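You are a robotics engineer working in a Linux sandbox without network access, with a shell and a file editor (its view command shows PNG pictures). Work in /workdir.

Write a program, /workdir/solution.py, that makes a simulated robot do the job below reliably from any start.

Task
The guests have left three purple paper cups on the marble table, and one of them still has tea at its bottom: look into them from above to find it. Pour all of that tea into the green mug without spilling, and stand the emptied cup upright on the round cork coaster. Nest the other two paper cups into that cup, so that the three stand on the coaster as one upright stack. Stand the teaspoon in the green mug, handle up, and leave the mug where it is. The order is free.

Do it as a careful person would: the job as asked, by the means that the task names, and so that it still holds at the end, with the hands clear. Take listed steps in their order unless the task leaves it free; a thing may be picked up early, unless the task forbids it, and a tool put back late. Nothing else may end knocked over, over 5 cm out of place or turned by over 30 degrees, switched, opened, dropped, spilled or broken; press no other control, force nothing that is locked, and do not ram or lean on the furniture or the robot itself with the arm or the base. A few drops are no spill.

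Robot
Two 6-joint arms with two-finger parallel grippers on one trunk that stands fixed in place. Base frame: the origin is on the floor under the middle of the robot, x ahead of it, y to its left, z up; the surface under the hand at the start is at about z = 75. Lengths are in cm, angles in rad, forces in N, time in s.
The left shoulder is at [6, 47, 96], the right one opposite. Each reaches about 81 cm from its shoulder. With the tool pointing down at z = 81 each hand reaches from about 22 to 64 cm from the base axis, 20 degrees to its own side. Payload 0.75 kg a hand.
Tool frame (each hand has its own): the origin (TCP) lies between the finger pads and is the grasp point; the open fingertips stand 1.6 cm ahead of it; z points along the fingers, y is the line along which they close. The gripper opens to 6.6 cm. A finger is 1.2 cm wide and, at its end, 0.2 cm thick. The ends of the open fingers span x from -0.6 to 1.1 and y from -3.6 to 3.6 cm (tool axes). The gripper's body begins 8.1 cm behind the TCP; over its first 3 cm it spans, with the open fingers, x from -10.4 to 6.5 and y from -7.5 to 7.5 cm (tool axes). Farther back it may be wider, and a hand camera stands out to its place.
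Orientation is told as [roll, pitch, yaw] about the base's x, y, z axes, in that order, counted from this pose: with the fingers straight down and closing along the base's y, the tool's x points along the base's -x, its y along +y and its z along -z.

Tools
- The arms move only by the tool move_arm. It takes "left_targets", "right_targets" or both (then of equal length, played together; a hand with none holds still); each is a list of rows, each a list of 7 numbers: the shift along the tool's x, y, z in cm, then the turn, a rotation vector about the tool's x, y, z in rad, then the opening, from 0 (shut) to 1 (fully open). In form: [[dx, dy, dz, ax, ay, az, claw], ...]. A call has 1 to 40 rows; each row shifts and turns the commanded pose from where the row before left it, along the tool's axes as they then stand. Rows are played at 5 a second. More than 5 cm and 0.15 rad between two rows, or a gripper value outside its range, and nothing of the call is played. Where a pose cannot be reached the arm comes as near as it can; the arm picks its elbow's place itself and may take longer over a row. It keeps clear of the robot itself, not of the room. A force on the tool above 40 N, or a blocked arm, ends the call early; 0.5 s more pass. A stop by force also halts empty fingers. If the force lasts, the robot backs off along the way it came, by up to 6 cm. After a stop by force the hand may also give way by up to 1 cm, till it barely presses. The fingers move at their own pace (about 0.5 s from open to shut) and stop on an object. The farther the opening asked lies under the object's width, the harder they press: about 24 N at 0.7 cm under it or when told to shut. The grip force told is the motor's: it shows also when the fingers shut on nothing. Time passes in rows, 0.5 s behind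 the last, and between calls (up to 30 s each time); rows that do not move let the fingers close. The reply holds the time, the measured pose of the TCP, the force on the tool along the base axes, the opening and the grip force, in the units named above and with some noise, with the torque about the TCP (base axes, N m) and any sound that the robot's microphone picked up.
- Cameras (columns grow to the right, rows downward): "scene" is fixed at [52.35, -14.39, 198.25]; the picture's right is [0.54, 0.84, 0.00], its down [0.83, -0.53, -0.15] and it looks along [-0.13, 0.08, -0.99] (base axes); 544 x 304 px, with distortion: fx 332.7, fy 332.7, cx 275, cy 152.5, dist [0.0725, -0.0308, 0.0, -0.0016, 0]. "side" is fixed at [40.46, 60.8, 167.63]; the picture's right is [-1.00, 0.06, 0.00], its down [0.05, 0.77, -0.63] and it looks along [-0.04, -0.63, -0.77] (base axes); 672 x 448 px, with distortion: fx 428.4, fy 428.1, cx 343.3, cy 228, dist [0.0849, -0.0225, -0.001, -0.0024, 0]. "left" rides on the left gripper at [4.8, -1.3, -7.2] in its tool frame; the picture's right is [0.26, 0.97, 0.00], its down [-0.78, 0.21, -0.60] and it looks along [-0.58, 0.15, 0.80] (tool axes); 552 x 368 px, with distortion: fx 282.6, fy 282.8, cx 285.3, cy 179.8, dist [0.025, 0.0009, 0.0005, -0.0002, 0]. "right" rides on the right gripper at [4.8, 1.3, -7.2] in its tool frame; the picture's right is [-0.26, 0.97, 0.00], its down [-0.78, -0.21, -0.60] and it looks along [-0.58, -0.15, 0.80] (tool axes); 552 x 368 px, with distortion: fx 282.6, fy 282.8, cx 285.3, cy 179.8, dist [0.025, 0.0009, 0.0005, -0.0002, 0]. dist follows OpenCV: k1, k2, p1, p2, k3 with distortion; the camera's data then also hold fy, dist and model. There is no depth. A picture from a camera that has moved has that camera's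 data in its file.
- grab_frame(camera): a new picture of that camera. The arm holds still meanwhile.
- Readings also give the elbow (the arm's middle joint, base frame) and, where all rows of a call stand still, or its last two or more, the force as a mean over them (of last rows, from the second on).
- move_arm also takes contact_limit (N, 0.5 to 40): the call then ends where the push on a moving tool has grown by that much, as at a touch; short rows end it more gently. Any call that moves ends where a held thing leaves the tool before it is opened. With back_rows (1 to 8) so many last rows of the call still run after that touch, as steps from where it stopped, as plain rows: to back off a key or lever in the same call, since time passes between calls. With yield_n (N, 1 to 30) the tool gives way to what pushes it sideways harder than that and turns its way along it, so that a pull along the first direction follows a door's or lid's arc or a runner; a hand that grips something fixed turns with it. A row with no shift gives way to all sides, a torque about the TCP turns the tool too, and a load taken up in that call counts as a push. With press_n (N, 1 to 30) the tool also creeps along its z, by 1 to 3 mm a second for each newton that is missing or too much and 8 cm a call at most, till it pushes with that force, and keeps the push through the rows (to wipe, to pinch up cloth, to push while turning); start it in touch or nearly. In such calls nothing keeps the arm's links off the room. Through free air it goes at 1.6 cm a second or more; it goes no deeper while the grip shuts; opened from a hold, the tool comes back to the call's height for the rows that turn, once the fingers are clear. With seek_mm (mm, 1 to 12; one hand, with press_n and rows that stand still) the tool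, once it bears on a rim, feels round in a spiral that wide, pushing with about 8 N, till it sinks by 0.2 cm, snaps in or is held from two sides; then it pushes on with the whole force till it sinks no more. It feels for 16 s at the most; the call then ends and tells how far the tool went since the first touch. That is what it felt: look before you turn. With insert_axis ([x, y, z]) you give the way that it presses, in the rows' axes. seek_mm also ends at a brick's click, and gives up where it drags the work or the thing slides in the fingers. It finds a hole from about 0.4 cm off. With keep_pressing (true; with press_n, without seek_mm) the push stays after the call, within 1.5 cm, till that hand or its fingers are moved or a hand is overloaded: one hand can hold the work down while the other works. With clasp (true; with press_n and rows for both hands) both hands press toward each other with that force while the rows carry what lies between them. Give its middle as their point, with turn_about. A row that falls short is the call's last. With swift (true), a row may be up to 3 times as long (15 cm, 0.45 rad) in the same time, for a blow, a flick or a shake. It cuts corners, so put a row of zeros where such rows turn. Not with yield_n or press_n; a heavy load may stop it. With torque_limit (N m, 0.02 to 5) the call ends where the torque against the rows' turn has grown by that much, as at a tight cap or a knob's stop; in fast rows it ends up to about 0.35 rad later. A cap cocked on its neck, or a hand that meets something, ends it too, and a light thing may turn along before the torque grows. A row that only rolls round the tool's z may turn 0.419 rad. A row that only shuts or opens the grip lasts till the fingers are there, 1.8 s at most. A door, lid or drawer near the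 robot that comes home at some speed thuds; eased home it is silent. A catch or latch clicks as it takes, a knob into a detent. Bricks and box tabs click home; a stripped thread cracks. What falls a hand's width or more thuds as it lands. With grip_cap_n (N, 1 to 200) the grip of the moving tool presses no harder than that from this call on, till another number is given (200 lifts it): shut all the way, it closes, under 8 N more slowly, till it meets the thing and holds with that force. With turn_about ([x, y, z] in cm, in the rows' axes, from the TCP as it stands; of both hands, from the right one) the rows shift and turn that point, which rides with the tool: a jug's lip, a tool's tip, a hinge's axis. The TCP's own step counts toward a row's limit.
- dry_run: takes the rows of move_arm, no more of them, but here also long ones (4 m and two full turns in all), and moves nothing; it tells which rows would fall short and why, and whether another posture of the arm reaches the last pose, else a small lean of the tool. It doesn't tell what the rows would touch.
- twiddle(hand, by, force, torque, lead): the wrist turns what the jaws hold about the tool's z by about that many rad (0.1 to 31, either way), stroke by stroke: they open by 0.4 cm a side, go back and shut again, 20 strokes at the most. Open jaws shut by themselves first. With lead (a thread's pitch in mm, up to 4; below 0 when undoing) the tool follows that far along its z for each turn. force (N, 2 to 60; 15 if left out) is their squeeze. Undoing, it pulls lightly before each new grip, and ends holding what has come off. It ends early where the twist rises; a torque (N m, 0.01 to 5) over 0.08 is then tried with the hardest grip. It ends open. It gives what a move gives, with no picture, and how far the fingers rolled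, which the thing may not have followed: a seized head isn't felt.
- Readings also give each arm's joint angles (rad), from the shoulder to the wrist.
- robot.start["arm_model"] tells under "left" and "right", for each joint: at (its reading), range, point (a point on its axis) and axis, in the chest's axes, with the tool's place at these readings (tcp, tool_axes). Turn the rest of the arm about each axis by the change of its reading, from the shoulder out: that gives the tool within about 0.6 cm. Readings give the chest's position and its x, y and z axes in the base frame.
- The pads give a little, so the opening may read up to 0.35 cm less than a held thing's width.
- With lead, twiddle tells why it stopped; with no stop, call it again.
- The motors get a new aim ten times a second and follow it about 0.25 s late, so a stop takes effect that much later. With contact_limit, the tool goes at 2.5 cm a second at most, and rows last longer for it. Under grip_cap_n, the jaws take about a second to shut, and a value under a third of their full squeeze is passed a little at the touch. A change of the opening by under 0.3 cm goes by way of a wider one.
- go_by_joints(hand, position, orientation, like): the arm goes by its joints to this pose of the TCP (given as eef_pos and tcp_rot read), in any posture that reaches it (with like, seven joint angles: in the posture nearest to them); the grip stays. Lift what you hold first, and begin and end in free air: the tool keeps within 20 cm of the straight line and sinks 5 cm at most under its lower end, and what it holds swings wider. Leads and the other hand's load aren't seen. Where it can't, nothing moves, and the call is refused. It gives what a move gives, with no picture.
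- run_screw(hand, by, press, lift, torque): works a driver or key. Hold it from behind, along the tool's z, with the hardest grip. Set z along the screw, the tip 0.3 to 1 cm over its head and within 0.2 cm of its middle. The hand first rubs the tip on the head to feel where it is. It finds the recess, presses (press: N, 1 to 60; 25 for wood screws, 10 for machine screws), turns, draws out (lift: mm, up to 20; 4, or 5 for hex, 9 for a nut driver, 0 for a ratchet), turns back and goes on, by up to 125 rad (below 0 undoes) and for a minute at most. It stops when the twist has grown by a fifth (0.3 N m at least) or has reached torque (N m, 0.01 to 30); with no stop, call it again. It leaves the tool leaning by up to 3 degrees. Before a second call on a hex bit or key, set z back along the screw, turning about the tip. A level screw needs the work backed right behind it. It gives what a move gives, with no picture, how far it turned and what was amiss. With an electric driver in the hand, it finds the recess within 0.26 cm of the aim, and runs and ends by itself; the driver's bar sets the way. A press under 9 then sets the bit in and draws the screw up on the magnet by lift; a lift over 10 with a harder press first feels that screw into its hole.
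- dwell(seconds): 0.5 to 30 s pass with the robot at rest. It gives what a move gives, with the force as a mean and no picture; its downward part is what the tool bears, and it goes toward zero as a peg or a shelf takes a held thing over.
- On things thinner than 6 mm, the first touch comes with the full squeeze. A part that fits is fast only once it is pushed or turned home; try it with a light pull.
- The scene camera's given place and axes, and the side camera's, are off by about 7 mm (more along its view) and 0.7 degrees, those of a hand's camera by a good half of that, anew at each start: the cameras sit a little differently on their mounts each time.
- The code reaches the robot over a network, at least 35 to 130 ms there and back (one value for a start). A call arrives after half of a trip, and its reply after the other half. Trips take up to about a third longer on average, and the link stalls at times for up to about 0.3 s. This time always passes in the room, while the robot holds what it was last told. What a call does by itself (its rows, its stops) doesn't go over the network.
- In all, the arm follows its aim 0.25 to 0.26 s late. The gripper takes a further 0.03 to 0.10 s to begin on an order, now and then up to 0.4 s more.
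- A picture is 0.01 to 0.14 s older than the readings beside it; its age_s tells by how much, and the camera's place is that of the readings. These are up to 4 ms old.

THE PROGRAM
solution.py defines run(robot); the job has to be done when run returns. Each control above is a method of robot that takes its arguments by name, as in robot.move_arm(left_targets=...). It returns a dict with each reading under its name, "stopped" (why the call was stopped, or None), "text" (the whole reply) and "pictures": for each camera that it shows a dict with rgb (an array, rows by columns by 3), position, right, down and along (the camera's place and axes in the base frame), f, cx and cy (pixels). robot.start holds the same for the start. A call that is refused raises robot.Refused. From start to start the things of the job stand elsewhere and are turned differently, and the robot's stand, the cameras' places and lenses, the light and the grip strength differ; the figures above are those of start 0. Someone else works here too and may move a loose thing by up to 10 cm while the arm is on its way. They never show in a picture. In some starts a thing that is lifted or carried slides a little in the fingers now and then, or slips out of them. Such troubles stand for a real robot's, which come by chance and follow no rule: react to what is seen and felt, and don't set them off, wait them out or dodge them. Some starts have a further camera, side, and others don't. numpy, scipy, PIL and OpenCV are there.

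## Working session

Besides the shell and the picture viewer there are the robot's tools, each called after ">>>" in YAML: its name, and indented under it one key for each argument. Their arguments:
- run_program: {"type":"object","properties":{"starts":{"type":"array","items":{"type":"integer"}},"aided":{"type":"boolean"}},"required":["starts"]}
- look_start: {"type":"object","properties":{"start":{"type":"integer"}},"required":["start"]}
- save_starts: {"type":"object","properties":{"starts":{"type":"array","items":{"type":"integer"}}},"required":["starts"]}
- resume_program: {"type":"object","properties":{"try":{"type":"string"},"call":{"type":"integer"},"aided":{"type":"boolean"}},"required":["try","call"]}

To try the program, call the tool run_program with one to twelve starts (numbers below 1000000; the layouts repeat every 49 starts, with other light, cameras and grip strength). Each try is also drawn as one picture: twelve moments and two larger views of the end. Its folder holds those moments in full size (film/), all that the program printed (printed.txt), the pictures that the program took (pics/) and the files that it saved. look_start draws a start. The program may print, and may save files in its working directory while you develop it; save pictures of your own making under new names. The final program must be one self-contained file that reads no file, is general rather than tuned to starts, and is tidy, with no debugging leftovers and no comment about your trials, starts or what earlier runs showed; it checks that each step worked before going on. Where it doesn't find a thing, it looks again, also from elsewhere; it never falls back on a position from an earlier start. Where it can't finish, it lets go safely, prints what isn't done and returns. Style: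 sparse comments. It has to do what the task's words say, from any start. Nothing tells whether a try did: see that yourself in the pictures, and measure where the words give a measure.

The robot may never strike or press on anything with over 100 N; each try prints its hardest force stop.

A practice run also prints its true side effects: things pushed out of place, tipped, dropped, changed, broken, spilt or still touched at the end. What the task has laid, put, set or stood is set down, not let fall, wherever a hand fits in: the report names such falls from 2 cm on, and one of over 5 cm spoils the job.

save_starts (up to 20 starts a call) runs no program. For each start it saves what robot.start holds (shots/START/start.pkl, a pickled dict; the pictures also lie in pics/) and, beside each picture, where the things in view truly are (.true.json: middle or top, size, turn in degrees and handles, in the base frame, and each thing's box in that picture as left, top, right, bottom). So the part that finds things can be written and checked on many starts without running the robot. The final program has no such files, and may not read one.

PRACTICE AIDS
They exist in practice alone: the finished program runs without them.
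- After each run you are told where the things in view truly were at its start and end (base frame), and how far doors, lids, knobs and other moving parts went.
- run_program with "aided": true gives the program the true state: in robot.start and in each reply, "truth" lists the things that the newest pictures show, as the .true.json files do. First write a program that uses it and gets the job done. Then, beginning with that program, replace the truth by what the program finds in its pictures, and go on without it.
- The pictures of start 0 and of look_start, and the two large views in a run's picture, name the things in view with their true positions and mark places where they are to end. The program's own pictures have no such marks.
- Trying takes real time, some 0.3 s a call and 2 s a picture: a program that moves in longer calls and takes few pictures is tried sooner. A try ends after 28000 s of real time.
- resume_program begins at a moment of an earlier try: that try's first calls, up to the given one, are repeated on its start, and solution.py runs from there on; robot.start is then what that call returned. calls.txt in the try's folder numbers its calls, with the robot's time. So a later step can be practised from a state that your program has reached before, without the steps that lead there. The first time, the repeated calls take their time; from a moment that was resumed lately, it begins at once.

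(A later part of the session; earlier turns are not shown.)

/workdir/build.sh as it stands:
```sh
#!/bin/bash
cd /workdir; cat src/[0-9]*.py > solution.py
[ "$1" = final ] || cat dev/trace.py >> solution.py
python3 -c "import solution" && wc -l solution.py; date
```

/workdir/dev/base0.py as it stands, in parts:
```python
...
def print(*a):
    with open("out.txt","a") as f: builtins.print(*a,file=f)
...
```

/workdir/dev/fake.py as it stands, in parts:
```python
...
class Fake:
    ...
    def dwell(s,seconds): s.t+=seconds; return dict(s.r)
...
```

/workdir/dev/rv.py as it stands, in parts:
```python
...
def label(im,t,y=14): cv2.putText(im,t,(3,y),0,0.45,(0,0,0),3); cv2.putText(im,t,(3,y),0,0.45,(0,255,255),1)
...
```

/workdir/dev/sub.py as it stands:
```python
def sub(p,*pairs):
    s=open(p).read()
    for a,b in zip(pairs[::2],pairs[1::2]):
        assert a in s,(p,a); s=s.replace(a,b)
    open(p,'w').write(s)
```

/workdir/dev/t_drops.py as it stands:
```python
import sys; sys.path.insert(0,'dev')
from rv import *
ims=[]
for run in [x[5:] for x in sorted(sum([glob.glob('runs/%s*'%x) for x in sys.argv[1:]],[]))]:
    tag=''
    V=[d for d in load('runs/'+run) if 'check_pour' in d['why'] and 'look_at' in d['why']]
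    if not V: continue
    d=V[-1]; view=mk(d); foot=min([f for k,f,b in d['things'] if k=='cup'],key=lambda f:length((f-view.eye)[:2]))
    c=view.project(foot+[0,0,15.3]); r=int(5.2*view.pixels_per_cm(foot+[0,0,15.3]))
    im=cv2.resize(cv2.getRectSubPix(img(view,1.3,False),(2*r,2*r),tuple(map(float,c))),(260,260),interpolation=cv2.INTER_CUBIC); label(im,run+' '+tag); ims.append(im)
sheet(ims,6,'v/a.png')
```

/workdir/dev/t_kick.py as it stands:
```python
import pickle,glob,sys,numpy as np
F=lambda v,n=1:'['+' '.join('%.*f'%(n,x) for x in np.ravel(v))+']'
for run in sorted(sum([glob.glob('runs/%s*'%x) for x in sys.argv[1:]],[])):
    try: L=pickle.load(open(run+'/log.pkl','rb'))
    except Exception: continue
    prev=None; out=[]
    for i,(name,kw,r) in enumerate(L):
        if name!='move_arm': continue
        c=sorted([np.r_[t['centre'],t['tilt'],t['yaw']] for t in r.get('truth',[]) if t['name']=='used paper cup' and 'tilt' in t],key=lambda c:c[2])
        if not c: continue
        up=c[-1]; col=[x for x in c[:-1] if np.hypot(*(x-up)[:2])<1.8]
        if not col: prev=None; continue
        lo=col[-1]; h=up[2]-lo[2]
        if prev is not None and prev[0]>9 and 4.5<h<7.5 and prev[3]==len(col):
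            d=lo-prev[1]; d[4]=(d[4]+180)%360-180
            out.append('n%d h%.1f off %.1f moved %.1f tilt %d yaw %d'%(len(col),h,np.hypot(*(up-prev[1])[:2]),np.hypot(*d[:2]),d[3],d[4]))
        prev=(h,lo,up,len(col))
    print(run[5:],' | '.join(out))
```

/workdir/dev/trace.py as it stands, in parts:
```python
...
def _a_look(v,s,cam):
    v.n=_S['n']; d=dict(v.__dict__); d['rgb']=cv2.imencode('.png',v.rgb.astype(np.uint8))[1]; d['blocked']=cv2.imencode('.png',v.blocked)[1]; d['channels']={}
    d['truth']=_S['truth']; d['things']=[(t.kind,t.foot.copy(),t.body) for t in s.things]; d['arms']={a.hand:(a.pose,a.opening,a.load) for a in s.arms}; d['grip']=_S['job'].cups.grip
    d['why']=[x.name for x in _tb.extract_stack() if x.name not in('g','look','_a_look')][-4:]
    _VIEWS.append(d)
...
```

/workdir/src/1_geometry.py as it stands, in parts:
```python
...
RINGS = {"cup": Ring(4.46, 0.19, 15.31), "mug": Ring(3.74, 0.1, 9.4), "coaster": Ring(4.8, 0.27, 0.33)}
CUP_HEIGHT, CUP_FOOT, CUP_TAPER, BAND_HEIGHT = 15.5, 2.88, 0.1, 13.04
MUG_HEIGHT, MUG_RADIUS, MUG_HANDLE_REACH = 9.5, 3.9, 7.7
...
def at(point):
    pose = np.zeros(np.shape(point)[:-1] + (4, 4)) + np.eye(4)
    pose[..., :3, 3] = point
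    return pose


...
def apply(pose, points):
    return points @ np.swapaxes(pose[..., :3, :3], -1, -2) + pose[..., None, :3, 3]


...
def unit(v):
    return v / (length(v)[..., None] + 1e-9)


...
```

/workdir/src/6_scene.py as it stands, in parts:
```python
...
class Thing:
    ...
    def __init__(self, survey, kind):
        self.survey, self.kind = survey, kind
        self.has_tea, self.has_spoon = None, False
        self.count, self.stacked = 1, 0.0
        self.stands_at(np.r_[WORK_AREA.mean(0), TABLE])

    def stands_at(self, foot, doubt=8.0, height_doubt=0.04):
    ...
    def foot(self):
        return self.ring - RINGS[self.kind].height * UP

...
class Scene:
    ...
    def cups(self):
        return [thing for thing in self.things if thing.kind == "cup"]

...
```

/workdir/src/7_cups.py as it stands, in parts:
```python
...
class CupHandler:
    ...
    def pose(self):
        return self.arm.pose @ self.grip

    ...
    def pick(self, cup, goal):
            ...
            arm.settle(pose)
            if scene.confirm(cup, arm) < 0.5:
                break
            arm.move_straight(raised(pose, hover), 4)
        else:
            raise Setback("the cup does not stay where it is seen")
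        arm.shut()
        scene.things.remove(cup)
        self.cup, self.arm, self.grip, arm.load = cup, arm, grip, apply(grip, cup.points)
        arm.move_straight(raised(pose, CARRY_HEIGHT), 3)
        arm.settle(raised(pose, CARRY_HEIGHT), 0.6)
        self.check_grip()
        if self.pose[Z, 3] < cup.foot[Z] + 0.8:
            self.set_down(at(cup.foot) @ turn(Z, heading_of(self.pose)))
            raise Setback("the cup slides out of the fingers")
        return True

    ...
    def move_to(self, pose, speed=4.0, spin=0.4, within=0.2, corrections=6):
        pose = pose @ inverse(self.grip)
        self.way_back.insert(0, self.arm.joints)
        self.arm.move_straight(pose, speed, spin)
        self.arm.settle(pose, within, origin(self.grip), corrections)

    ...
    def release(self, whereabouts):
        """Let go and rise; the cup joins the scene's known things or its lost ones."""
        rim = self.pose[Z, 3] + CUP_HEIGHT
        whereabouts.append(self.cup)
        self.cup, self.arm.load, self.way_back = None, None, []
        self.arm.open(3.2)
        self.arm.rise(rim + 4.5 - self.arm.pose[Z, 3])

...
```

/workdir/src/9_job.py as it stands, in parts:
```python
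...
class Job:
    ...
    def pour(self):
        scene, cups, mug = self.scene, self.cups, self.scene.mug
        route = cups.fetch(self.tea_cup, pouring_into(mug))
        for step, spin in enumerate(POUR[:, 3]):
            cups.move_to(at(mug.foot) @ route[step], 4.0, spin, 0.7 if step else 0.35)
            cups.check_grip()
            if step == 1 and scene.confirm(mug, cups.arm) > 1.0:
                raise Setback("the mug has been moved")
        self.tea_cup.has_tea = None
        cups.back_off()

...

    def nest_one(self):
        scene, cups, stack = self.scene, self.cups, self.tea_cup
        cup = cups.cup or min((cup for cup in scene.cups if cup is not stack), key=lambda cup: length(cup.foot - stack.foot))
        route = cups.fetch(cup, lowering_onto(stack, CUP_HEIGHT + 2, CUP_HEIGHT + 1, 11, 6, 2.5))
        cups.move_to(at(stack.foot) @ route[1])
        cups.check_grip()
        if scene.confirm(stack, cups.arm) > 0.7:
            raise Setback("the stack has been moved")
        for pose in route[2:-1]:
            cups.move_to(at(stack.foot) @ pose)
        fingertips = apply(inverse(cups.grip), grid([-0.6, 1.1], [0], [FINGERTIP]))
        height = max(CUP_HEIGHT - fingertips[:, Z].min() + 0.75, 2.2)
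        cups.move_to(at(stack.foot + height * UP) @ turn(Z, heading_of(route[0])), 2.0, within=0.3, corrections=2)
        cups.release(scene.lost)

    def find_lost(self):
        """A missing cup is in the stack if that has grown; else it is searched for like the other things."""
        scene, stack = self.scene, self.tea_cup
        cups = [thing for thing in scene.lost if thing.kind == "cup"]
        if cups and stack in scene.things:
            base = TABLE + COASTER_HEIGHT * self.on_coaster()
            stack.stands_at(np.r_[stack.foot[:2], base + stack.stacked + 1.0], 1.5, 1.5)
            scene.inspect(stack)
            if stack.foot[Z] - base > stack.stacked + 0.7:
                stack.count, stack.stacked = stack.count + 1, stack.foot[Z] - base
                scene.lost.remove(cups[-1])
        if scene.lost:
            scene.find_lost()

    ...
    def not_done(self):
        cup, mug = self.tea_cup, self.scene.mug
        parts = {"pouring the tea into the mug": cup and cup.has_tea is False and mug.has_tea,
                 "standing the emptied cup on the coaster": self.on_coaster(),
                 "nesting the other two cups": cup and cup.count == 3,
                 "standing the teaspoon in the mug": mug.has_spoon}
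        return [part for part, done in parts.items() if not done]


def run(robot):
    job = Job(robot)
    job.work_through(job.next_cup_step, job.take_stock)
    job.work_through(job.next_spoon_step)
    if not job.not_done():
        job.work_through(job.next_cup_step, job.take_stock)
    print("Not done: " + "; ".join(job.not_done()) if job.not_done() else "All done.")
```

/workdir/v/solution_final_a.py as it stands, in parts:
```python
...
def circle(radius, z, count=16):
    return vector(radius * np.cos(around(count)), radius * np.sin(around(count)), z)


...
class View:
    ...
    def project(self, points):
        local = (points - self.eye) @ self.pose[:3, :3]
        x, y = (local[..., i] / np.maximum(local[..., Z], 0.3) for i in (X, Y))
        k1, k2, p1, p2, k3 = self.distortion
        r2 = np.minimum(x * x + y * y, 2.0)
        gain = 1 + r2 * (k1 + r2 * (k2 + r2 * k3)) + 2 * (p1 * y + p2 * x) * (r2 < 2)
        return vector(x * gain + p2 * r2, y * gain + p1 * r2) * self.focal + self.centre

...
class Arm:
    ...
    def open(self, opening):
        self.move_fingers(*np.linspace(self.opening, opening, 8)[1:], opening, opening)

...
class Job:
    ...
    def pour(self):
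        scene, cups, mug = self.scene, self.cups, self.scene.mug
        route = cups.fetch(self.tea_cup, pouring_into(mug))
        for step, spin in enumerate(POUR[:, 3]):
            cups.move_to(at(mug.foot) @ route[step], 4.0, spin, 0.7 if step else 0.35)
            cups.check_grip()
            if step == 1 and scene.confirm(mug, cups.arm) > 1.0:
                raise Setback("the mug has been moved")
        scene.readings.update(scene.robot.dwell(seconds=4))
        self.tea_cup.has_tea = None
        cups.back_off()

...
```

```bash
cd /workdir && python3 - <<'E'
import sys; sys.path.insert(0,'dev')
from sub import sub
sub('src/1_geometry.py','''CUP_HEIGHT, CUP_FOOT, CUP_TAPER, BAND_HEIGHT = 15.5, 2.88, 0.1, 13.04''','''CUP_HEIGHT, CUP_FOOT, CUP_TAPER, BAND_HEIGHT, NESTED_HEIGHT = 15.5, 2.88, 0.1, 13.04, 1.3''')
sub('src/6_scene.py','''        self.count, self.stacked = 1, 0.0
''','''        self.count, self.stacked = 1, 0.0
        self.wet_side = np.zeros(3)  # in the base's axes; in a cup's own while it is held
''')
sub('src/7_cups.py','''        self.cup, self.arm, self.grip, arm.load = cup, arm, grip, apply(grip, cup.points)
''','''        self.cup, self.arm, self.grip, arm.load = cup, arm, grip, apply(grip, cup.points)
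        cup.wet_side = self.pose[:3, :3].T @ cup.wet_side
''','''        whereabouts.append(self.cup)
''','''        self.cup.wet_side = self.pose[:3, :3] @ self.cup.wet_side
        whereabouts.append(self.cup)
''')
sub('src/9_job.py','''        self.tea_cup.has_tea = None
''','''        scene.readings.update(scene.robot.dwell(seconds=4))
        self.tea_cup.has_tea, self.tea_cup.wet_side = None, unit(cups.pose[Z, :3] * [-1, -1, 0])
''','''    def nest_one(self):
''','''    def nest_one(self):
        """The cup's foot slides down the wet side, to wipe off drops that would jam between the walls."""
''','CUP_HEIGHT + 1, 11, 6, 2.5))','CUP_HEIGHT + 1, 14, 10, 6, 2.5))',
'''            cups.move_to(at(stack.foot) @ pose)
''','''            cups.move_to(at(stack.foot + stack.wet_side * CUP_TAPER * (pose[Z, 3] - NESTED_HEIGHT)) @ pose)
''','''                stack.count, stack.stacked = stack.count + 1, stack.foot[Z] - base
''','''                stack.count, stack.stacked, stack.wet_side = stack.count + 1, stack.foot[Z] - base, cups[-1].wet_side
''','''cup and cup.count == 3,''','''cup and cup.count == 3 and cup.stacked < 2 * NESTED_HEIGHT + 2.2,''')
s=open('dev/t_kick.py').read()
s=s[:s.index("        if prev is not None")]+'''        if prev is None or prev[3]!=len(col):
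            if h>15: prev=[h,lo,0,len(col),0]; out.append('')
            continue
        if h>15: prev[1]=lo; continue
        d=lo-prev[1]; d[4]=(d[4]+180)%360-180
        held=min(r['left_opening'],r['right_opening'])<0.6
        if held: prev[2]=max(prev[2],d[3]); out[-1]='n%d h%.1f moved %.1f maxtilt %d yaw %d'%(len(col),h,np.hypot(*d[:2]),prev[2],d[4])
        elif not prev[4]: prev[4]=1; out[-1]+=' / let go: h%.1f moved %.1f yaw %d'%(h,np.hypot(*d[:2]),d[4])
    print(run[5:],' | '.join(out))
'''
open('dev/t_kick.py','w').write(s)
E
./build.sh && python3 dev/fake.py 2 3 2>&1 | tail -3; python3 dev/t_kick.py 016
```

```text
1850 solution.py
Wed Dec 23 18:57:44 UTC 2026
2 All done. mu:l0 cu:l0 cu:l0 sp:r4 sim 308 calls 96 cpu 6 [31.3 15.8] [35.  3.]
3 All done. mu:l0 cu:l0 cu:l0 sp:r6 sim 309 calls 95 cpu 6 [32.7 16.2] [37.  1.]
016_start100 n1 h1.9 moved 0.2 maxtilt 0 yaw 1 | n2 h3.1 moved 0.0 maxtilt 0 yaw 0 / let go: h1.3 moved 0.1 yaw -1
016_start101 n1 h1.4 moved 0.1 maxtilt 1 yaw -1 | n2 h3.2 moved 0.0 maxtilt 0 yaw 0 / let go: h1.8 moved 0.0 yaw 0
016_start102 n1 h1.6 moved 0.4 maxtilt 1 yaw 2 | n2 h2.6 moved 0.0 maxtilt 0 yaw -1 / let go: h1.9 moved 0.0 yaw -1
016_start104 n1 h1.3 moved 0.2 maxtilt 1 yaw 2 | n2 h3.0 moved 0.3 maxtilt 0 yaw 0 / let go: h1.8 moved 0.3 yaw 0
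016_start107 n1 h1.8 moved 0.2 maxtilt 0 yaw 1 | n2 h3.1 moved 0.1 maxtilt 0 yaw 0 / let go: h1.3 moved 0.1 yaw -1
016_start109 n1 h1.4 moved 0.3 maxtilt 2 yaw 1 | n2 h2.8 moved 0.1 maxtilt 0 yaw -2 / let go: h1.3 moved 0.1 yaw -2
016_start111 n1 h1.4 moved 0.0 maxtilt 1 yaw 0 | n2 h2.6 moved 0.1 maxtilt 0 yaw 1 / let go: h1.5 moved 0.1 yaw 1
016_start113 n1 h1.4 moved 0.0 maxtilt 0 yaw -1 | n2 h3.1 moved 0.1 maxtilt 0 yaw 0 / let go: h1.7 moved 0.1 yaw 0
016_start115 n1 h1.4 moved 0.0 maxtilt 0 yaw -15 | n2 h3.5 moved 0.4 maxtilt 1 yaw 1 / let go: h1.3 moved 0.6 yaw 2
016_start62 n1 h1.5 moved 0.3 maxtilt 1 yaw -4 | n2 h2.7 moved 0.2 maxtilt 0 yaw 1 / let go: h1.4 moved 0.9 yaw 1
016_start98 n1 h1.4 moved 0.3 maxtilt 0 yaw 6 | n2 h3.0 moved 0.1 maxtilt 0 yaw 0 / let go: h1.7 moved 0.2 yaw 0
016_start99 n1 h1.8 moved 0.1 maxtilt 0 yaw 0 | n2 h2.8 moved 0.1 maxtilt 0 yaw 1 / let go: h1.5 moved 0.2 yaw 1
```

```bash
cd /workdir && python3 - <<'E'
import sys; sys.path.insert(0,'dev')
from sub import sub
sub('dev/t_kick.py','        if held: prev[2]','        if prev[4]: continue\n        if held: prev[2]')
sub('dev/trace.py',"d['grip']=_S['job'].cups.grip","d['grip']=_S['job'].cups.grip; d['wet']=_S['job'].tea_cup and _S['job'].tea_cup.wet_side")
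sub('dev/t_drops.py',"label(im,run+' '+tag);","label(im,run+' '+tag); cv2.circle(im,tuple(((view.project(foot+[0,0,15.3]+4.5*d.get('wet',np.zeros(3)))-c)*130/r+130).astype(int).tolist()),6,(0,0,255),2);")
E
./build.sh && python3 dev/fake.py 4 2>&1 | tail -1
```

```text
1850 solution.py
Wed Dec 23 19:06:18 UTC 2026
4 All done. mu:l0 cu:l0 cu:l0 sp:r4 sim 312 calls 94 cpu 8 [37.  17.7] [36. -2.]
```

>>> run_program:
  starts: [165,147,148,149,150,151,152,154,155,156,164,166]
  aided: true

```text
start 165: the program ran to its end; ended at 409 s after 210 calls; force stops 0; side effects: none; picture: runs/044_start165/film.png
truly, at the start (base frame, cm): used paper cup middle [32.6, 12.2, 82.7], turned 159.0 degrees; mug middle [36.5, -12.6, 79.7], turned 127.0 degrees; coaster top [29.0, 25.5, 75.6], turned -90.0 degrees; used paper cup middle [56.3, 23.9, 82.7], turned 52.0 degrees; used paper cup middle [37.8, 38.9, 82.7], turned 140.0 degrees; cup far top [56.3, 23.9, 75.9], turned 52.0 degrees; teaspoon middle [29.6, -43.2, 75.7], turned -57.0 degrees; mug green top [37.6, -14.0, 75.7], turned 127.0 degrees; coaster middle [29.0, 25.5, 75.3], turned -90.0 degrees
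truly, at the end (base frame, cm): used paper cup middle [29.0, 25.4, 83.3], turned -167.0 degrees; mug middle [36.5, -12.6, 79.7], turned 127.0 degrees; coaster top [29.0, 25.5, 75.6], turned -90.0 degrees; used paper cup middle [29.0, 25.4, 85.1], turned 129.0 degrees; cup near top [29.0, 25.4, 76.5], turned -167.0 degrees; used paper cup middle [29.0, 25.4, 86.4], turned 21.0 degrees; cup right top [29.0, 25.4, 78.3], turned 129.0 degrees; teaspoon middle [37.3, -12.2, 81.9], turned -74.0 degrees; mug green top [37.6, -14.0, 75.7], turned 127.0 degrees
All done.

start 147: the program ran to its end; ended at 409 s after 227 calls; force stops 0; side effects: none; picture: runs/044_start147/film.png
truly, at the start (base frame, cm): used paper cup middle [39.8, -1.3, 82.7], turned -71.0 degrees; mug middle [40.4, -18.5, 79.7], turned 87.0 degrees; coaster top [33.0, 15.1, 75.6], turned -134.0 degrees; used paper cup middle [55.4, 8.2, 82.7], turned 87.0 degrees; used paper cup middle [46.4, 30.4, 82.7], turned 56.0 degrees; cup far top [55.4, 8.2, 75.9], turned 87.0 degrees; teaspoon middle [45.4, -54.3, 75.7], turned 117.0 degrees; mug green top [40.3, -20.3, 75.7], turned 87.0 degrees; coaster middle [33.0, 15.1, 75.3], turned -134.0 degrees
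truly, at the end (base frame, cm): used paper cup middle [32.5, 15.1, 83.3], turned -59.0 degrees; mug middle [40.4, -18.5, 79.7], turned 87.0 degrees; coaster top [33.0, 15.1, 75.6], turned -134.0 degrees; used paper cup middle [32.5, 15.1, 85.1], turned 25.0 degrees; cup near top [32.5, 15.1, 76.5], turned -59.0 degrees; used paper cup middle [32.5, 15.1, 86.9], turned 86.0 degrees; cup right top [32.5, 15.1, 78.3], turned 25.0 degrees; teaspoon middle [42.0, -22.1, 82.2], turned 137.0 degrees; mug green top [40.3, -20.3, 75.7], turned 87.0 degrees
All done.

start 148: the program ran to its end; ended at 365 s after 192 calls; force stops 0; side effects: none; picture: runs/044_start148/film.png
truly, at the start (base frame, cm): used paper cup middle [38.3, 18.8, 82.7], turned -175.0 degrees; mug middle [43.9, -2.6, 79.7], turned -53.0 degrees; coaster top [33.2, 43.0, 75.6], turned 83.0 degrees; used paper cup middle [61.3, 26.9, 82.7], turned 66.0 degrees; used paper cup middle [46.4, 35.6, 82.7], turned 70.0 degrees; cup far top [61.3, 26.9, 75.9], turned 66.0 degrees; teaspoon middle [39.9, -43.9, 75.7], turned 145.0 degrees; mug green top [42.8, -1.2, 75.7], turned -53.0 degrees; coaster middle [33.2, 43.0, 75.3], turned 83.0 degrees
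truly, at the end (base frame, cm): used paper cup middle [33.0, 42.7, 83.3], turned -83.0 degrees; mug middle [43.9, -2.6, 79.7], turned -53.0 degrees; coaster top [33.2, 43.0, 75.6], turned 83.0 degrees; used paper cup middle [33.0, 42.7, 85.1], turned 86.0 degrees; cup near top [33.0, 42.7, 76.5], turned -83.0 degrees; used paper cup middle [33.0, 42.7, 86.7], turned 107.0 degrees; cup right top [33.0, 42.7, 78.3], turned 86.0 degrees; teaspoon middle [45.3, -1.1, 82.3], turned -176.0 degrees; mug green top [42.8, -1.2, 75.7], turned -53.0 degrees; coaster middle [33.2, 43.0, 75.3], turned 83.0 degrees
All done.

start 149: the program ran to its end; ended at 375 s after 199 calls; force stops 0; side effects: none; picture: runs/044_start149/film.png
truly, at the start (base frame, cm): used paper cup middle [31.3, 15.8, 82.7], turned -20.0 degrees; mug middle [36.0, 1.5, 79.7], turned -47.0 degrees; coaster top [34.1, 30.7, 75.6], turned 99.0 degrees; used paper cup middle [55.1, 31.1, 82.7], turned -1.0 degrees; used paper cup middle [42.2, 45.7, 82.7], turned 126.0 degrees; teaspoon middle [29.8, -45.3, 75.7], turned -100.0 degrees; mug green top [34.8, 2.8, 75.7], turned -47.0 degrees; coaster middle [34.1, 30.7, 75.3], turned 99.0 degrees
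truly, at the end (base frame, cm): used paper cup middle [34.2, 30.3, 83.3], turned 1.0 degrees; mug middle [36.0, 1.5, 79.7], turned -47.0 degrees; coaster top [34.1, 30.7, 75.6], turned 99.0 degrees; used paper cup middle [34.2, 30.3, 84.7], turned 109.0 degrees; cup near top [34.2, 30.3, 76.5], turned 1.0 degrees; used paper cup middle [34.2, 30.3, 86.0], turned -16.0 degrees; cup right top [34.2, 30.3, 77.8], turned 109.0 degrees; teaspoon middle [34.1, 5.1, 82.2], turned -79.0 degrees; mug green top [34.8, 2.8, 75.7], turned -47.0 degrees; coaster middle [34.1, 30.7, 75.3], turned 99.0 degrees
All done.

start 150: the program ran to its end; ended at 371 s after 211 calls; force stops 0; side effects: none; picture: runs/044_start150/film.png
truly, at the start (base frame, cm): used paper cup middle [32.7, 16.2, 82.7], turned -97.0 degrees; mug middle [35.6, 1.6, 79.7], turned 169.0 degrees; coaster top [44.6, 36.7, 75.6], turned -110.0 degrees; used paper cup middle [59.7, 28.1, 82.7], turned 101.0 degrees; used paper cup middle [40.4, 50.9, 82.7], turned 69.0 degrees; teaspoon middle [39.4, -40.9, 75.7], turned -45.0 degrees; mug green top [37.4, 1.3, 75.7], turned 169.0 degrees; coaster middle [44.6, 36.7, 75.3], turned -110.0 degrees
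truly, at the end (base frame, cm): used paper cup middle [44.6, 37.3, 83.3], turned -59.0 degrees; mug middle [35.6, 1.6, 79.7], turned 169.0 degrees; coaster top [44.6, 36.7, 75.6], turned -110.0 degrees; used paper cup middle [44.7, 37.3, 85.1], turned 39.0 degrees; cup near top [44.6, 37.3, 76.5], turned -59.0 degrees; used paper cup middle [44.7, 37.3, 86.5], turned 111.0 degrees; cup right top [44.7, 37.3, 78.3], turned 39.0 degrees; teaspoon middle [37.1, 3.9, 82.4], turned -77.0 degrees; mug green top [37.4, 1.3, 75.7], turned 169.0 degrees; coaster middle [44.6, 36.7, 75.3], turned -110.0 degrees
All done.

start 151: the program ran to its end; ended at 381 s after 206 calls; force stops 0; side effects: none; picture: runs/044_start151/film.png
truly, at the start (base frame, cm): used paper cup middle [37.0, 17.7, 82.7], turned 59.0 degrees; mug middle [36.6, -3.2, 79.7], turned -58.0 degrees; coaster top [32.2, 33.4, 75.6], turned -30.0 degrees; used paper cup middle [58.3, 25.0, 82.7], turned 144.0 degrees; used paper cup middle [38.7, 48.6, 82.7], turned -48.0 degrees; cup far top [58.3, 25.0, 75.9], turned 144.0 degrees; teaspoon middle [40.3, -32.6, 75.7], turned 121.0 degrees; mug green top [35.6, -1.7, 75.7], turned -58.0 degrees; coaster middle [32.2, 33.4, 75.3], turned -30.0 degrees
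truly, at the end (base frame, cm): used paper cup middle [32.1, 33.3, 83.3], turned 72.0 degrees; mug middle [36.6, -3.2, 79.7], turned -58.0 degrees; coaster top [32.2, 33.4, 75.6], turned -30.0 degrees; used paper cup middle [32.1, 33.3, 85.2], turned -64.0 degrees; cup near top [32.1, 33.3, 76.5], turned 72.0 degrees; used paper cup middle [32.1, 33.3, 86.9], turned 158.0 degrees; cup right top [32.1, 33.3, 78.3], turned -64.0 degrees; teaspoon middle [37.6, -1.2, 82.0], turned -165.0 degrees; mug green top [35.6, -1.7, 75.7], turned -58.0 degrees; coaster middle [32.2, 33.4, 75.3], turned -30.0 degrees
All done.

start 152: the program ran to its end; ended at 467 s after 237 calls; force stops 0; side effects: none; picture: runs/044_start152/film.png
truly, at the start (base frame, cm): used paper cup middle [36.1, 7.9, 82.7], turned 20.0 degrees; mug middle [25.3, -11.6, 79.7], turned -85.0 degrees; coaster top [28.4, 25.0, 75.6], turned 25.0 degrees; used paper cup middle [61.7, 21.6, 82.7], turned 37.0 degrees; used paper cup middle [41.3, 40.2, 82.7], turned 104.0 degrees; cup far top [61.7, 21.6, 75.9], turned 37.0 degrees; teaspoon middle [44.8, -47.5, 75.7], turned -75.0 degrees; mug green top [25.1, -9.8, 75.7], turned -85.0 degrees; coaster middle [28.4, 25.0, 75.3], turned 25.0 degrees
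truly, at the end (base frame, cm): used paper cup middle [28.0, 24.7, 83.3], turned 36.0 degrees; mug middle [25.3, -11.6, 79.7], turned -85.0 degrees; coaster top [28.4, 25.0, 75.6], turned 25.0 degrees; used paper cup middle [28.0, 24.7, 84.9], turned 75.0 degrees; cup near top [28.0, 24.7, 76.5], turned 36.0 degrees; used paper cup middle [28.0, 24.7, 86.4], turned -35.0 degrees; cup right top [28.0, 24.7, 78.0], turned 75.0 degrees; teaspoon middle [23.3, -8.1, 82.3], turned -38.0 degrees; mug green top [25.1, -9.8, 75.7], turned -85.0 degrees
All done.

start 154: the program ran to its end; ended at 465 s after 250 calls; force stops 1, the hardest at 40 N; side effects: none; picture: runs/044_start154/film.png
truly, at the start (base frame, cm): used paper cup middle [40.9, -5.0, 82.7], turned 65.0 degrees; mug middle [29.2, -25.9, 79.7], turned -139.0 degrees; coaster top [30.4, 15.8, 75.6], turned 31.0 degrees; used paper cup middle [54.0, 11.2, 82.7], turned 115.0 degrees; used paper cup middle [49.4, 30.0, 82.7], turned 5.0 degrees; cup far top [54.0, 11.2, 75.9], turned 115.0 degrees; teaspoon middle [35.3, -54.6, 75.7], turned -48.0 degrees; mug green top [30.6, -24.7, 75.7], turned -139.0 degrees; coaster middle [30.4, 15.8, 75.3], turned 31.0 degrees
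truly, at the end (base frame, cm): used paper cup middle [30.2, 16.2, 83.3], turned 81.0 degrees; mug middle [29.2, -25.9, 79.7], turned -139.0 degrees; coaster top [30.4, 15.8, 75.6], turned 31.0 degrees; used paper cup middle [30.2, 16.2, 84.7], turned -27.0 degrees; cup near top [30.2, 16.2, 76.5], turned 81.0 degrees; used paper cup middle [30.2, 16.2, 86.0], turned 99.0 degrees; cup right top [30.2, 16.2, 77.8], turned -27.0 degrees; teaspoon middle [29.5, -22.8, 82.1], turned -62.0 degrees; mug green top [30.6, -24.7, 75.7], turned -139.0 degrees
Setback: the right arm stopped early: stopped in row 6 (right hand): the force on the tool passed its limit at 40 N (the readings are from after the stop); the commanded pose is now the measured one
All done.

start 155: the program ran to its end; ended at 389 s after 221 calls; force stops 0; side effects: none; picture: runs/044_start155/film.png
truly, at the start (base frame, cm): used paper cup middle [42.3, 22.5, 82.7], turned -69.0 degrees; mug middle [49.6, -4.1, 79.7], turned -81.0 degrees; coaster top [51.6, 39.3, 75.6], turned -97.0 degrees; used paper cup middle [66.3, 28.1, 82.7], turned 149.0 degrees; used paper cup middle [54.7, 52.8, 82.7], turned 125.0 degrees; teaspoon middle [55.1, -42.2, 75.7], turned -52.0 degrees; mug green top [49.3, -2.3, 75.7], turned -81.0 degrees
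truly, at the end (base frame, cm): used paper cup middle [51.2, 39.4, 83.3], turned -37.0 degrees; mug middle [49.6, -4.1, 79.7], turned -81.0 degrees; coaster top [51.6, 39.3, 75.6], turned -97.0 degrees; used paper cup middle [51.2, 39.4, 84.7], turned 107.0 degrees; cup near top [51.2, 39.4, 76.5], turned -37.0 degrees; used paper cup middle [51.2, 39.4, 86.0], turned 162.0 degrees; cup right top [51.2, 39.4, 77.8], turned 107.0 degrees; teaspoon middle [49.0, 0.2, 82.3], turned -82.0 degrees; mug green top [49.3, -2.3, 75.7], turned -81.0 degrees
All done.

start 156: the program ran to its end; ended at 437 s after 247 calls; force stops 0; side effects: none; picture: runs/044_start156/film.png
truly, at the start (base frame, cm): used paper cup middle [46.4, 11.2, 82.7], turned 134.0 degrees; mug middle [47.8, -15.7, 79.7], turned -33.0 degrees; coaster top [41.5, 26.9, 75.6], turned 53.0 degrees; used paper cup middle [66.4, 23.6, 82.7], turned -57.0 degrees; used paper cup middle [51.0, 48.1, 82.7], turned 167.0 degrees; cup far top [66.4, 23.6, 75.9], turned -57.0 degrees; teaspoon middle [40.8, -33.5, 75.7], turned -85.0 degrees; mug green top [46.3, -14.7, 75.7], turned -33.0 degrees; coaster middle [41.5, 26.9, 75.3], turned 53.0 degrees
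truly, at the end (base frame, cm): used paper cup middle [41.3, 26.8, 83.3], turned 164.0 degrees; mug middle [47.8, -15.7, 79.7], turned -33.0 degrees; coaster top [41.5, 26.9, 75.6], turned 53.0 degrees; used paper cup middle [41.3, 26.8, 85.1], turned 140.0 degrees; cup near top [41.3, 26.8, 76.5], turned 164.0 degrees; used paper cup middle [41.3, 26.8, 86.6], turned -91.0 degrees; cup right top [41.3, 26.8, 78.2], turned 140.0 degrees; teaspoon middle [45.9, -12.7, 82.0], turned -79.0 degrees; mug green top [46.3, -14.7, 75.7], turned -33.0 degrees
All done.

start 164: the program ran to its end; ended at 374 s after 193 calls; force stops 0; side effects: none; picture: runs/044_start164/film.png
truly, at the start (base frame, cm): used paper cup middle [37.9, 20.6, 82.7], turned 35.0 degrees; mug middle [39.2, -5.0, 79.7], turned 27.0 degrees; coaster top [33.7, 37.2, 75.6], turned 158.0 degrees; used paper cup middle [60.2, 34.2, 82.7], turned 22.0 degrees; cup near top [37.9, 20.6, 75.9], turned 35.0 degrees; used paper cup middle [45.2, 56.2, 82.7], turned -179.0 degrees; cup far top [60.2, 34.2, 75.9], turned 22.0 degrees; teaspoon middle [41.4, -40.4, 75.7], turned 176.0 degrees; mug green top [37.6, -5.8, 75.7], turned 27.0 degrees; coaster middle [33.7, 37.2, 75.3], turned 158.0 degrees
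truly, at the end (base frame, cm): used paper cup middle [33.4, 37.1, 83.3], turned 110.0 degrees; mug middle [39.2, -5.0, 79.7], turned 27.0 degrees; coaster top [33.7, 37.2, 75.6], turned 158.0 degrees; used paper cup middle [33.4, 37.1, 84.7], turned 146.0 degrees; cup near top [33.4, 37.1, 76.5], turned 110.0 degrees; used paper cup middle [33.4, 37.1, 86.0], turned 38.0 degrees; cup right top [33.4, 37.1, 77.8], turned 146.0 degrees; teaspoon middle [36.2, -3.8, 82.3], turned -56.0 degrees; mug green top [37.6, -5.8, 75.7], turned 27.0 degrees; coaster middle [33.7, 37.2, 75.3], turned 158.0 degrees
All done.

start 166: the program ran to its end; ended at 483 s after 287 calls; force stops 0; side effects: none; picture: runs/044_start166/film.png
truly, at the start (base frame, cm): used paper cup middle [50.2, 3.1, 82.7], turned -148.0 degrees; mug middle [42.2, -18.1, 79.7], turned 101.0 degrees; coaster top [39.1, 32.5, 75.6], turned -144.0 degrees; used paper cup middle [59.9, 26.3, 82.7], turned -161.0 degrees; used paper cup middle [55.6, 42.2, 82.7], turned -18.0 degrees; teaspoon middle [51.2, -52.7, 75.7], turned -177.0 degrees; mug green top [42.5, -19.8, 75.7], turned 101.0 degrees; coaster middle [39.1, 32.5, 75.3], turned -144.0 degrees
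truly, at the end (base frame, cm): used paper cup middle [38.8, 32.5, 83.3], turned -104.0 degrees; mug middle [42.2, -18.1, 79.7], turned 101.0 degrees; coaster top [39.1, 32.5, 75.6], turned -144.0 degrees; used paper cup middle [38.8, 32.5, 84.7], turned -32.0 degrees; cup near top [38.8, 32.5, 76.5], turned -104.0 degrees; used paper cup middle [38.8, 32.5, 86.0], turned -158.0 degrees; cup right top [38.8, 32.5, 77.8], turned -32.0 degrees; teaspoon middle [41.0, -17.7, 82.3], turned -63.0 degrees; mug green top [42.5, -19.8, 75.7], turned 101.0 degrees; coaster middle [39.1, 32.5, 75.3], turned -144.0 degrees
All done.
```

```bash
cd /workdir && ls && grep -n -B12 -A8 '!!' runs/044_start154/out.txt | cut -c1-260 | head -60
```

```text
build.sh
dev
mont.py
old
out.txt
pics
runs
shots
solution.py
src
start0
v
165-186   349       spoons z106 [('[34.8 -53.9]', -50, 0.4), ('[34.8 -53.8]', -52, 0.4)] ('true', '[35.3 -54.6 75.7]', -48.0, 0, [75.0, 76.4])
166-186   349       handle ('[34.8 -53.9]', -50) -> ('[35.6 -54.3]', -48) 10.84 ('true', '[35.3 -54.6 75.7]', -48.0, 0, [75.0, 76.4])
167-188   353       spoons z107 [('[35.3 -54.3]', -49, 0.5), ('[32.7 -65.7]', 68, 0.15)] ('true', '[35.3 -54.6 75.7]', -48.0, 0, [75.0, 76.4])
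168-188   353       handle ('[35.3 -54.3]', -49) -> ('[35.6 -54.5]', -48) 9.59 ('true', '[35.3 -54.6 75.7]', -48.0, 0, [75.0, 76.4])
169-189   353     sight scene mug True [30.7 -24.6 75.0] err [0.10 0.03] sur 0.8 seen 1.00 sup 1.00 
170-189   353     sight scene cup True [30.3 16.3 78.1] err [0.06 0.06] sur 0.5 seen 1.00 sup 0.98 ([78.3, 93.8], 0)
171-189   353     spoon plan ('right', 'lean 0.10')
172-192   365     settle right [0.64 0.46 0.23] -> [0.15 0.08 -0.01] 1 q [-0.1 0.2 2.4 -0.1 0.5 0.8] F [4 -0 6]
173-193   365     handle ('[35.6 -54.4]', -48) -> ('[35.8 -54.8]', -48) 9.67 ('true', '[35.3 -54.6 75.7]', -48.0, 0, [75.0, 76.4])
174-195   368     settle right [-0.22 0.09 -0.09] -> [-0.01 -0.11 -0.06] 1 q [-0.2 0.2 2.4 -0.2 0.4 0.8] F [-9 1 3]
175-196   368     handle ('[35.8 -54.8]', -48) -> ('[35.8 -54.8]', -48) 8.39 ('true', '[35.3 -54.6 75.7]', -48.0, 0, [75.0, 76.4])
176-202   375     feel_down want 76.65 at 76.89 aimed 76.90 F [-7 -6 14]
177:203   376     !! move_arm stopped in row 6 (right hand): the force on the tool passed its limit at 40 N (the readings are from after the stop); the commanded pose is now the measured one ['stopped in row 6 (right hand): the force on the tool passed its lim
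178-203   376     SETBACK pick the right arm stopped early: stopped in row 6 (right hand): the force on the tool passed its limit at 40 N (the readings are from after the stop); the commanded pose is now the measured one
179-203   376   > take_stock
180-206   384    settle right [-0.35 -0.24 -0.39] -> [-0.35 -0.24 -0.39] 0 q [-0.2 0.1 2.4 -0.1 0.6 0.7] F [-1 0 -12]
181-208   389   > stand_in_mug
182-208   389    > pick  
183-208   389     > find
184-211   394      spoons z194 [('[35.0 -54.1]', -52, 0.53), ('[78.1 41.2]', -96, 0.2)] ('true', '[35.3 -54.6 75.7]', -50.0, 0, [75.0, 76.4])
185-212   394      spoons z165 [('[35.2 -54.2]', -50, 0.26), ('[56.8 -47.4]', 167, 0.18)] ('true', '[35.3 -54.6 75.7]', -50.0, 0, [75.0, 76.4])
```

```bash
cd /workdir && python3 dev/t_kick.py 044 2>&1 | cut -c1-200 | tail -40
```

```text
044_start147 n1 h2.9 moved 0.2 maxtilt 0 yaw 0 / let go: h1.8 moved 0.3 yaw -1 | n2 h3.3 moved 0.1 maxtilt 0 yaw 1 / let go: h1.8 moved 0.0 yaw 0
044_start148 n1 h3.3 moved 0.1 maxtilt 0 yaw 1 / let go: h1.8 moved 0.1 yaw 1 | n2 h2.9 moved 0.0 maxtilt 0 yaw 1 / let go: h1.6 moved 0.1 yaw 0
044_start149 n1 h3.0 moved 0.2 maxtilt 3 yaw -4 / let go: h1.4 moved 0.7 yaw -13 | n2 h2.9 moved 0.4 maxtilt 1 yaw 3 / let go: h1.3 moved 0.5 yaw 3
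044_start150 n1 h3.0 moved 0.0 maxtilt 1 yaw 1 / let go: h1.8 moved 0.0 yaw 1 | n2 h2.8 moved 0.1 maxtilt 0 yaw 0 / let go: h1.4 moved 0.0 yaw 0
044_start151 n1 h2.9 moved 0.0 maxtilt 2 yaw 0 / let go: h1.9 moved 0.0 yaw 0 | n2 h2.7 moved 0.0 maxtilt 0 yaw 0 / let go: h1.7 moved 0.0 yaw 0
044_start152 n1 h3.0 moved 0.0 maxtilt 0 yaw 0 / let go: h1.6 moved 0.4 yaw 1 | n2 h2.7 moved 0.2 maxtilt 0 yaw 0 / let go: h1.5 moved 0.2 yaw 0
044_start154 n1 h2.7 moved 0.3 maxtilt 1 yaw 0 / let go: h1.4 moved 0.3 yaw 0 | n2 h3.1 moved 0.0 maxtilt 0 yaw 0 / let go: h1.3 moved 0.0 yaw 0
044_start155 n1 h2.9 moved 0.2 maxtilt 2 yaw 2 / let go: h1.4 moved 0.2 yaw 2 | n2 h3.4 moved 0.0 maxtilt 0 yaw 0 / let go: h1.3 moved 0.1 yaw -1
044_start156 n1 h2.9 moved 0.0 maxtilt 0 yaw 0 / let go: h1.8 moved 0.0 yaw 0 | n2 h2.7 moved 0.1 maxtilt 0 yaw 0 / let go: h1.5 moved 0.1 yaw 0
044_start164 n1 h3.2 moved 0.0 maxtilt 1 yaw 0 / let go: h1.4 moved 0.0 yaw 0 | n2 h2.9 moved 0.2 maxtilt 0 yaw 0 / let go: h1.3 moved 0.2 yaw 0
044_start165 n1 h3.0 moved 0.2 maxtilt 2 yaw 4 / let go: h1.8 moved 0.2 yaw 4 | n2 h3.0 moved 0.0 maxtilt 0 yaw 0 / let go: h1.3 moved 0.0 yaw 0
044_start166 n1 h2.8 moved 0.0 maxtilt 0 yaw 0 / let go: h1.4 moved 0.1 yaw 0 | n2 h3.0 moved 0.0 maxtilt 0 yaw 0 / let go: h1.3 moved 0.0 yaw 0
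```

```bash
cd /workdir && cat src/8_spoon.py && sed -n 195,210p runs/044_start154/calls.txt | cut -c1-400
```

```text
# ---------------------------------------------------------------- handling the spoon

def spoon_grip(lean, flip):
    """The spoon's pose in the tool's axes when the fingertips, on the table, hold its handle."""
    tips = shift(-2.5, 0, 0.6 * abs(np.sin(lean))) @ turn(Y, -lean) @ turn(Z, flip) @ turn(X, np.pi)
    return inverse(tips @ shift(0, 0, -FINGERTIP))


SPOON_GRIPS = [spoon_grip(lean, flip) for lean, flip in product((-0.15, 0.1, 0.25, 0.4, 0.55), (0, np.pi))]
SPOON_OPENING = 3.6


def standing_in(mug):
    """Spoon poses about the mug, shaped (route, step), that lower it bowl first."""
    heading, slant = grid(around(24), [-0.22, 0.0, 0.2]).T
    poses = turn(Z, heading) @ shift(-5 * slant, 0, 1.5) @ turn(Y, np.pi / 2 + slant) @ shift(-SPOON_END, 0, -0.8)
    return Goal(mug, shift(0, 0, [11, 5, 0]) @ poses[:, None], 0.0)


class SpoonHandler:
    """Finds the spoon, takes it by its handle and stands it in the mug."""

    def __init__(self, scene):
        self.scene = scene
        self.arm = self.grip = None

    def finder(self, view, near=None):
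        bodies = (thing.body + margin for thing in self.scene.things for margin in circle(1.5, 0, 4))
        return SpoonFinder(view.without(bodies), near)

    def find_near(self, place):
        """The spoon's pose if two close views agree on it, else None."""
        scene, earlier = self.scene, None
        for _ in range(4):
            arm = scene.arms_by_distance(place)[0]
            scene.park(scene.other(arm), scene.mug.ring)
            view = scene.look_at(arm, place, [24, 28, 33], [0.1, 0.3])
            if view is None:
                return None
            finder = self.finder(view, place)
            spoon = finder.spoons()[0]
            if spoon.score < 0.28:
                return None
            spoon = spoon._replace(pose=finder.fitted(spoon.pose, 2.0).pose)
            if earlier and apart(spoon.pose, earlier.pose, SPOON_POINTS) < 1.5 and spoon.score + earlier.score > 0.7:
                return midway(spoon.pose, earlier.pose)
            earlier, place = spoon, origin(spoon.pose)
        return None

    def find(self):
        """Look closely at the likeliest places, then at the whole table."""
        scene = self.scene
        for arm in scene.arms:
            scene.park(arm, scene.mug.ring)
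        guesses = [spoon for camera in scene.fixed_cameras for spoon in self.finder(scene.look(camera)).spoons()[:2]]
        for place in [origin(spoon.pose) for spoon in sorted(guesses, key=lambda spoon: -spoon.score)] + list(SWEEP):
            pose = self.find_near(place)
            if pose is not None:
                return pose
        scene.mug.has_spoon = None
        raise Setback("the teaspoon is not found")

    def aside(self, arm):
        """The goal of laying the spoon on a free place of the table, best so that an arm can take it on to the mug."""
        mug = self.scene.mug
        goal = spread_over(lowering_onto(mug, 5.0, 0.5), self.scene.free_places(7.0), arm)
        onward = [self.grasp_costs(arm, grip, at(mug.foot) @ goal.routes[:, -1], need=1.5) for grip in SPOON_GRIPS
                  if np.isfinite(self.route_costs(arm, grip, standing_in(mug))[1]).any()]
        return goal._replace(penalty=goal.penalty + np.min(onward, 0, initial=20))

    def grasp_costs(self, arm, grips, spoons, need=0.5):
        postures = joints_for(arm.hand, raised((spoons @ inverse(grips))[:, None], [6, need]))
        return self.scene.planner(arm, SPOON_OPENING).cost(postures, need)

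    def route_costs(self, arm, grip, goal):
        """The first posture and the cost of each of a goal's routes."""
        postures = joints_for(arm.hand, at(goal.thing.foot) @ goal.routes @ inverse(grip))
        return postures[:, 0], self.scene.planner(arm, SPOON_OPENING).cost(postures, need=0.5) + goal.penalty

    def plan_grasp(self, spoon, goal):
        """The arm and grip that suit both the spoon's place and its goal, or None."""
        grasps = list(product(self.scene.arms, SPOON_GRIPS))
        costs = [self.grasp_costs(arm, grip[None], spoon)[0] + grip[Z, X] ** 2
                 + self.route_costs(arm, grip, goal)[1].min(initial=np.inf) for arm, grip in grasps]
        return next((grasps[i] for i in cheapest(np.array(costs))), None)

    def handle_seen(self, arm, spoon):
        """The spoon's pose, made good by a look between the fingers."""
        found = SpoonFinder(self.scene.look(arm.hand), origin(spoon), 12).fitted(spoon, 0.6)
        if found.score < 5:
            raise Setback("the teaspoon is no longer where it was")
        return found.pose

    def check_grip(self):
        if not 0.3 < self.arm.opening < 1.3:
            raise Setback("the teaspoon's handle is not in the fingers")

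    def pick(self, *goals):
        """Take the spoon with a grip that suits the first goal that can be reached."""
        scene, spoon = self.scene, self.find()
        scene.refresh()
        plan = next(filter(None, (self.plan_grasp(spoon, goal) for goal in goals)), None)
        if plan is None:
            raise Setback("the teaspoon is out of reach")
        arm, grip = plan
        scene.park(scene.other(arm), scene.mug.ring)
        scene.travel(arm, joints_for(arm.hand, raised(spoon @ inverse(grip), 6)), SPOON_OPENING)
        for height in (2.5, 1.0):
            pose = raised(spoon @ inverse(grip), height)
            arm.move_straight(pose, 4)
            arm.settle(pose, 0.25)
            spoon = self.handle_seen(arm, spoon)
        arm.feel_down((spoon @ inverse(grip))[Z, 3])
        arm.shut()
        self.arm, self.grip, arm.load = arm, grip, apply(grip, SPOON_POINTS)
        self.check_grip()
        arm.rise(3.0)
        self.check_grip()

    def bring(self, goal):
        """Carry the spoon to the beginning of one of a goal's routes and give that route; None if out of reach."""
        scene, arm = self.scene, self.arm
        for _ in range(5):
            scene.refresh()
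            postures, cost = self.route_costs(arm, self.grip, goal)
            if not np.isfinite(cost).any():
                return None
            best = np.argmin(cost + 0.3 * length(postures - arm.joints))
            scene.travel(arm, postures[best], 0.0, speed=12)
            self.check_grip()
            if scene.confirm(goal.thing, arm) < 0.7:
                return at(goal.thing.foot) @ goal.routes[best]
        raise Setback(f"the {goal.thing.kind} does not stay where it is seen")

    def put(self, goal):
        """Take the spoon to a goal and let go of it; False if out of reach."""
        arm, route = self.arm, self.bring(goal)
        if route is None:
            return False
        for pose in route @ inverse(self.grip):
            arm.move_straight(pose, 4)
            arm.settle(pose, 0.3, origin(self.grip @ shift(SPOON_END, 0, 0)))
        self.release()
        arm.move_straight(raised(arm.pose @ shift(0, 0, -4), 2), 3)
        arm.rise(4.0)
        return True

    def release(self):
        arm, self.arm = self.arm, None
        arm.load = self.scene.mug.has_spoon = None
        arm.open(SPOON_OPENING)

    def stand_in_mug(self):
        """Stand the spoon in the mug, or pass it on by way of the table."""
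        goal = standing_in(self.scene.mug)
        aside = self.aside(self.scene.arms_by_distance(goal.thing.foot)[0])
        if self.arm is None:
            self.pick(goal, aside)
        if not (self.put(goal) or self.put(aside)):
            raise Setback("no place for the teaspoon is within reach")

    def recover(self):
        try:
            self.check_grip()
            self.arm.rise(11.0)
        except Setback:
            self.release()


195 367.6 s move_arm
196 367.7 s grab_frame
197 369.0 s move_arm
198 370.2 s move_arm
199 371.4 s move_arm
200 372.6 s move_arm
201 373.8 s move_arm
202 374.6 s move_arm
203 376.3 s move_arm
204 378.6 s move_arm
205 381.0 s move_arm
206 384.2 s move_arm
207 389.4 s move_arm
208 389.5 s grab_frame
209 392.0 s move_arm
210 393.9 s move_arm
```

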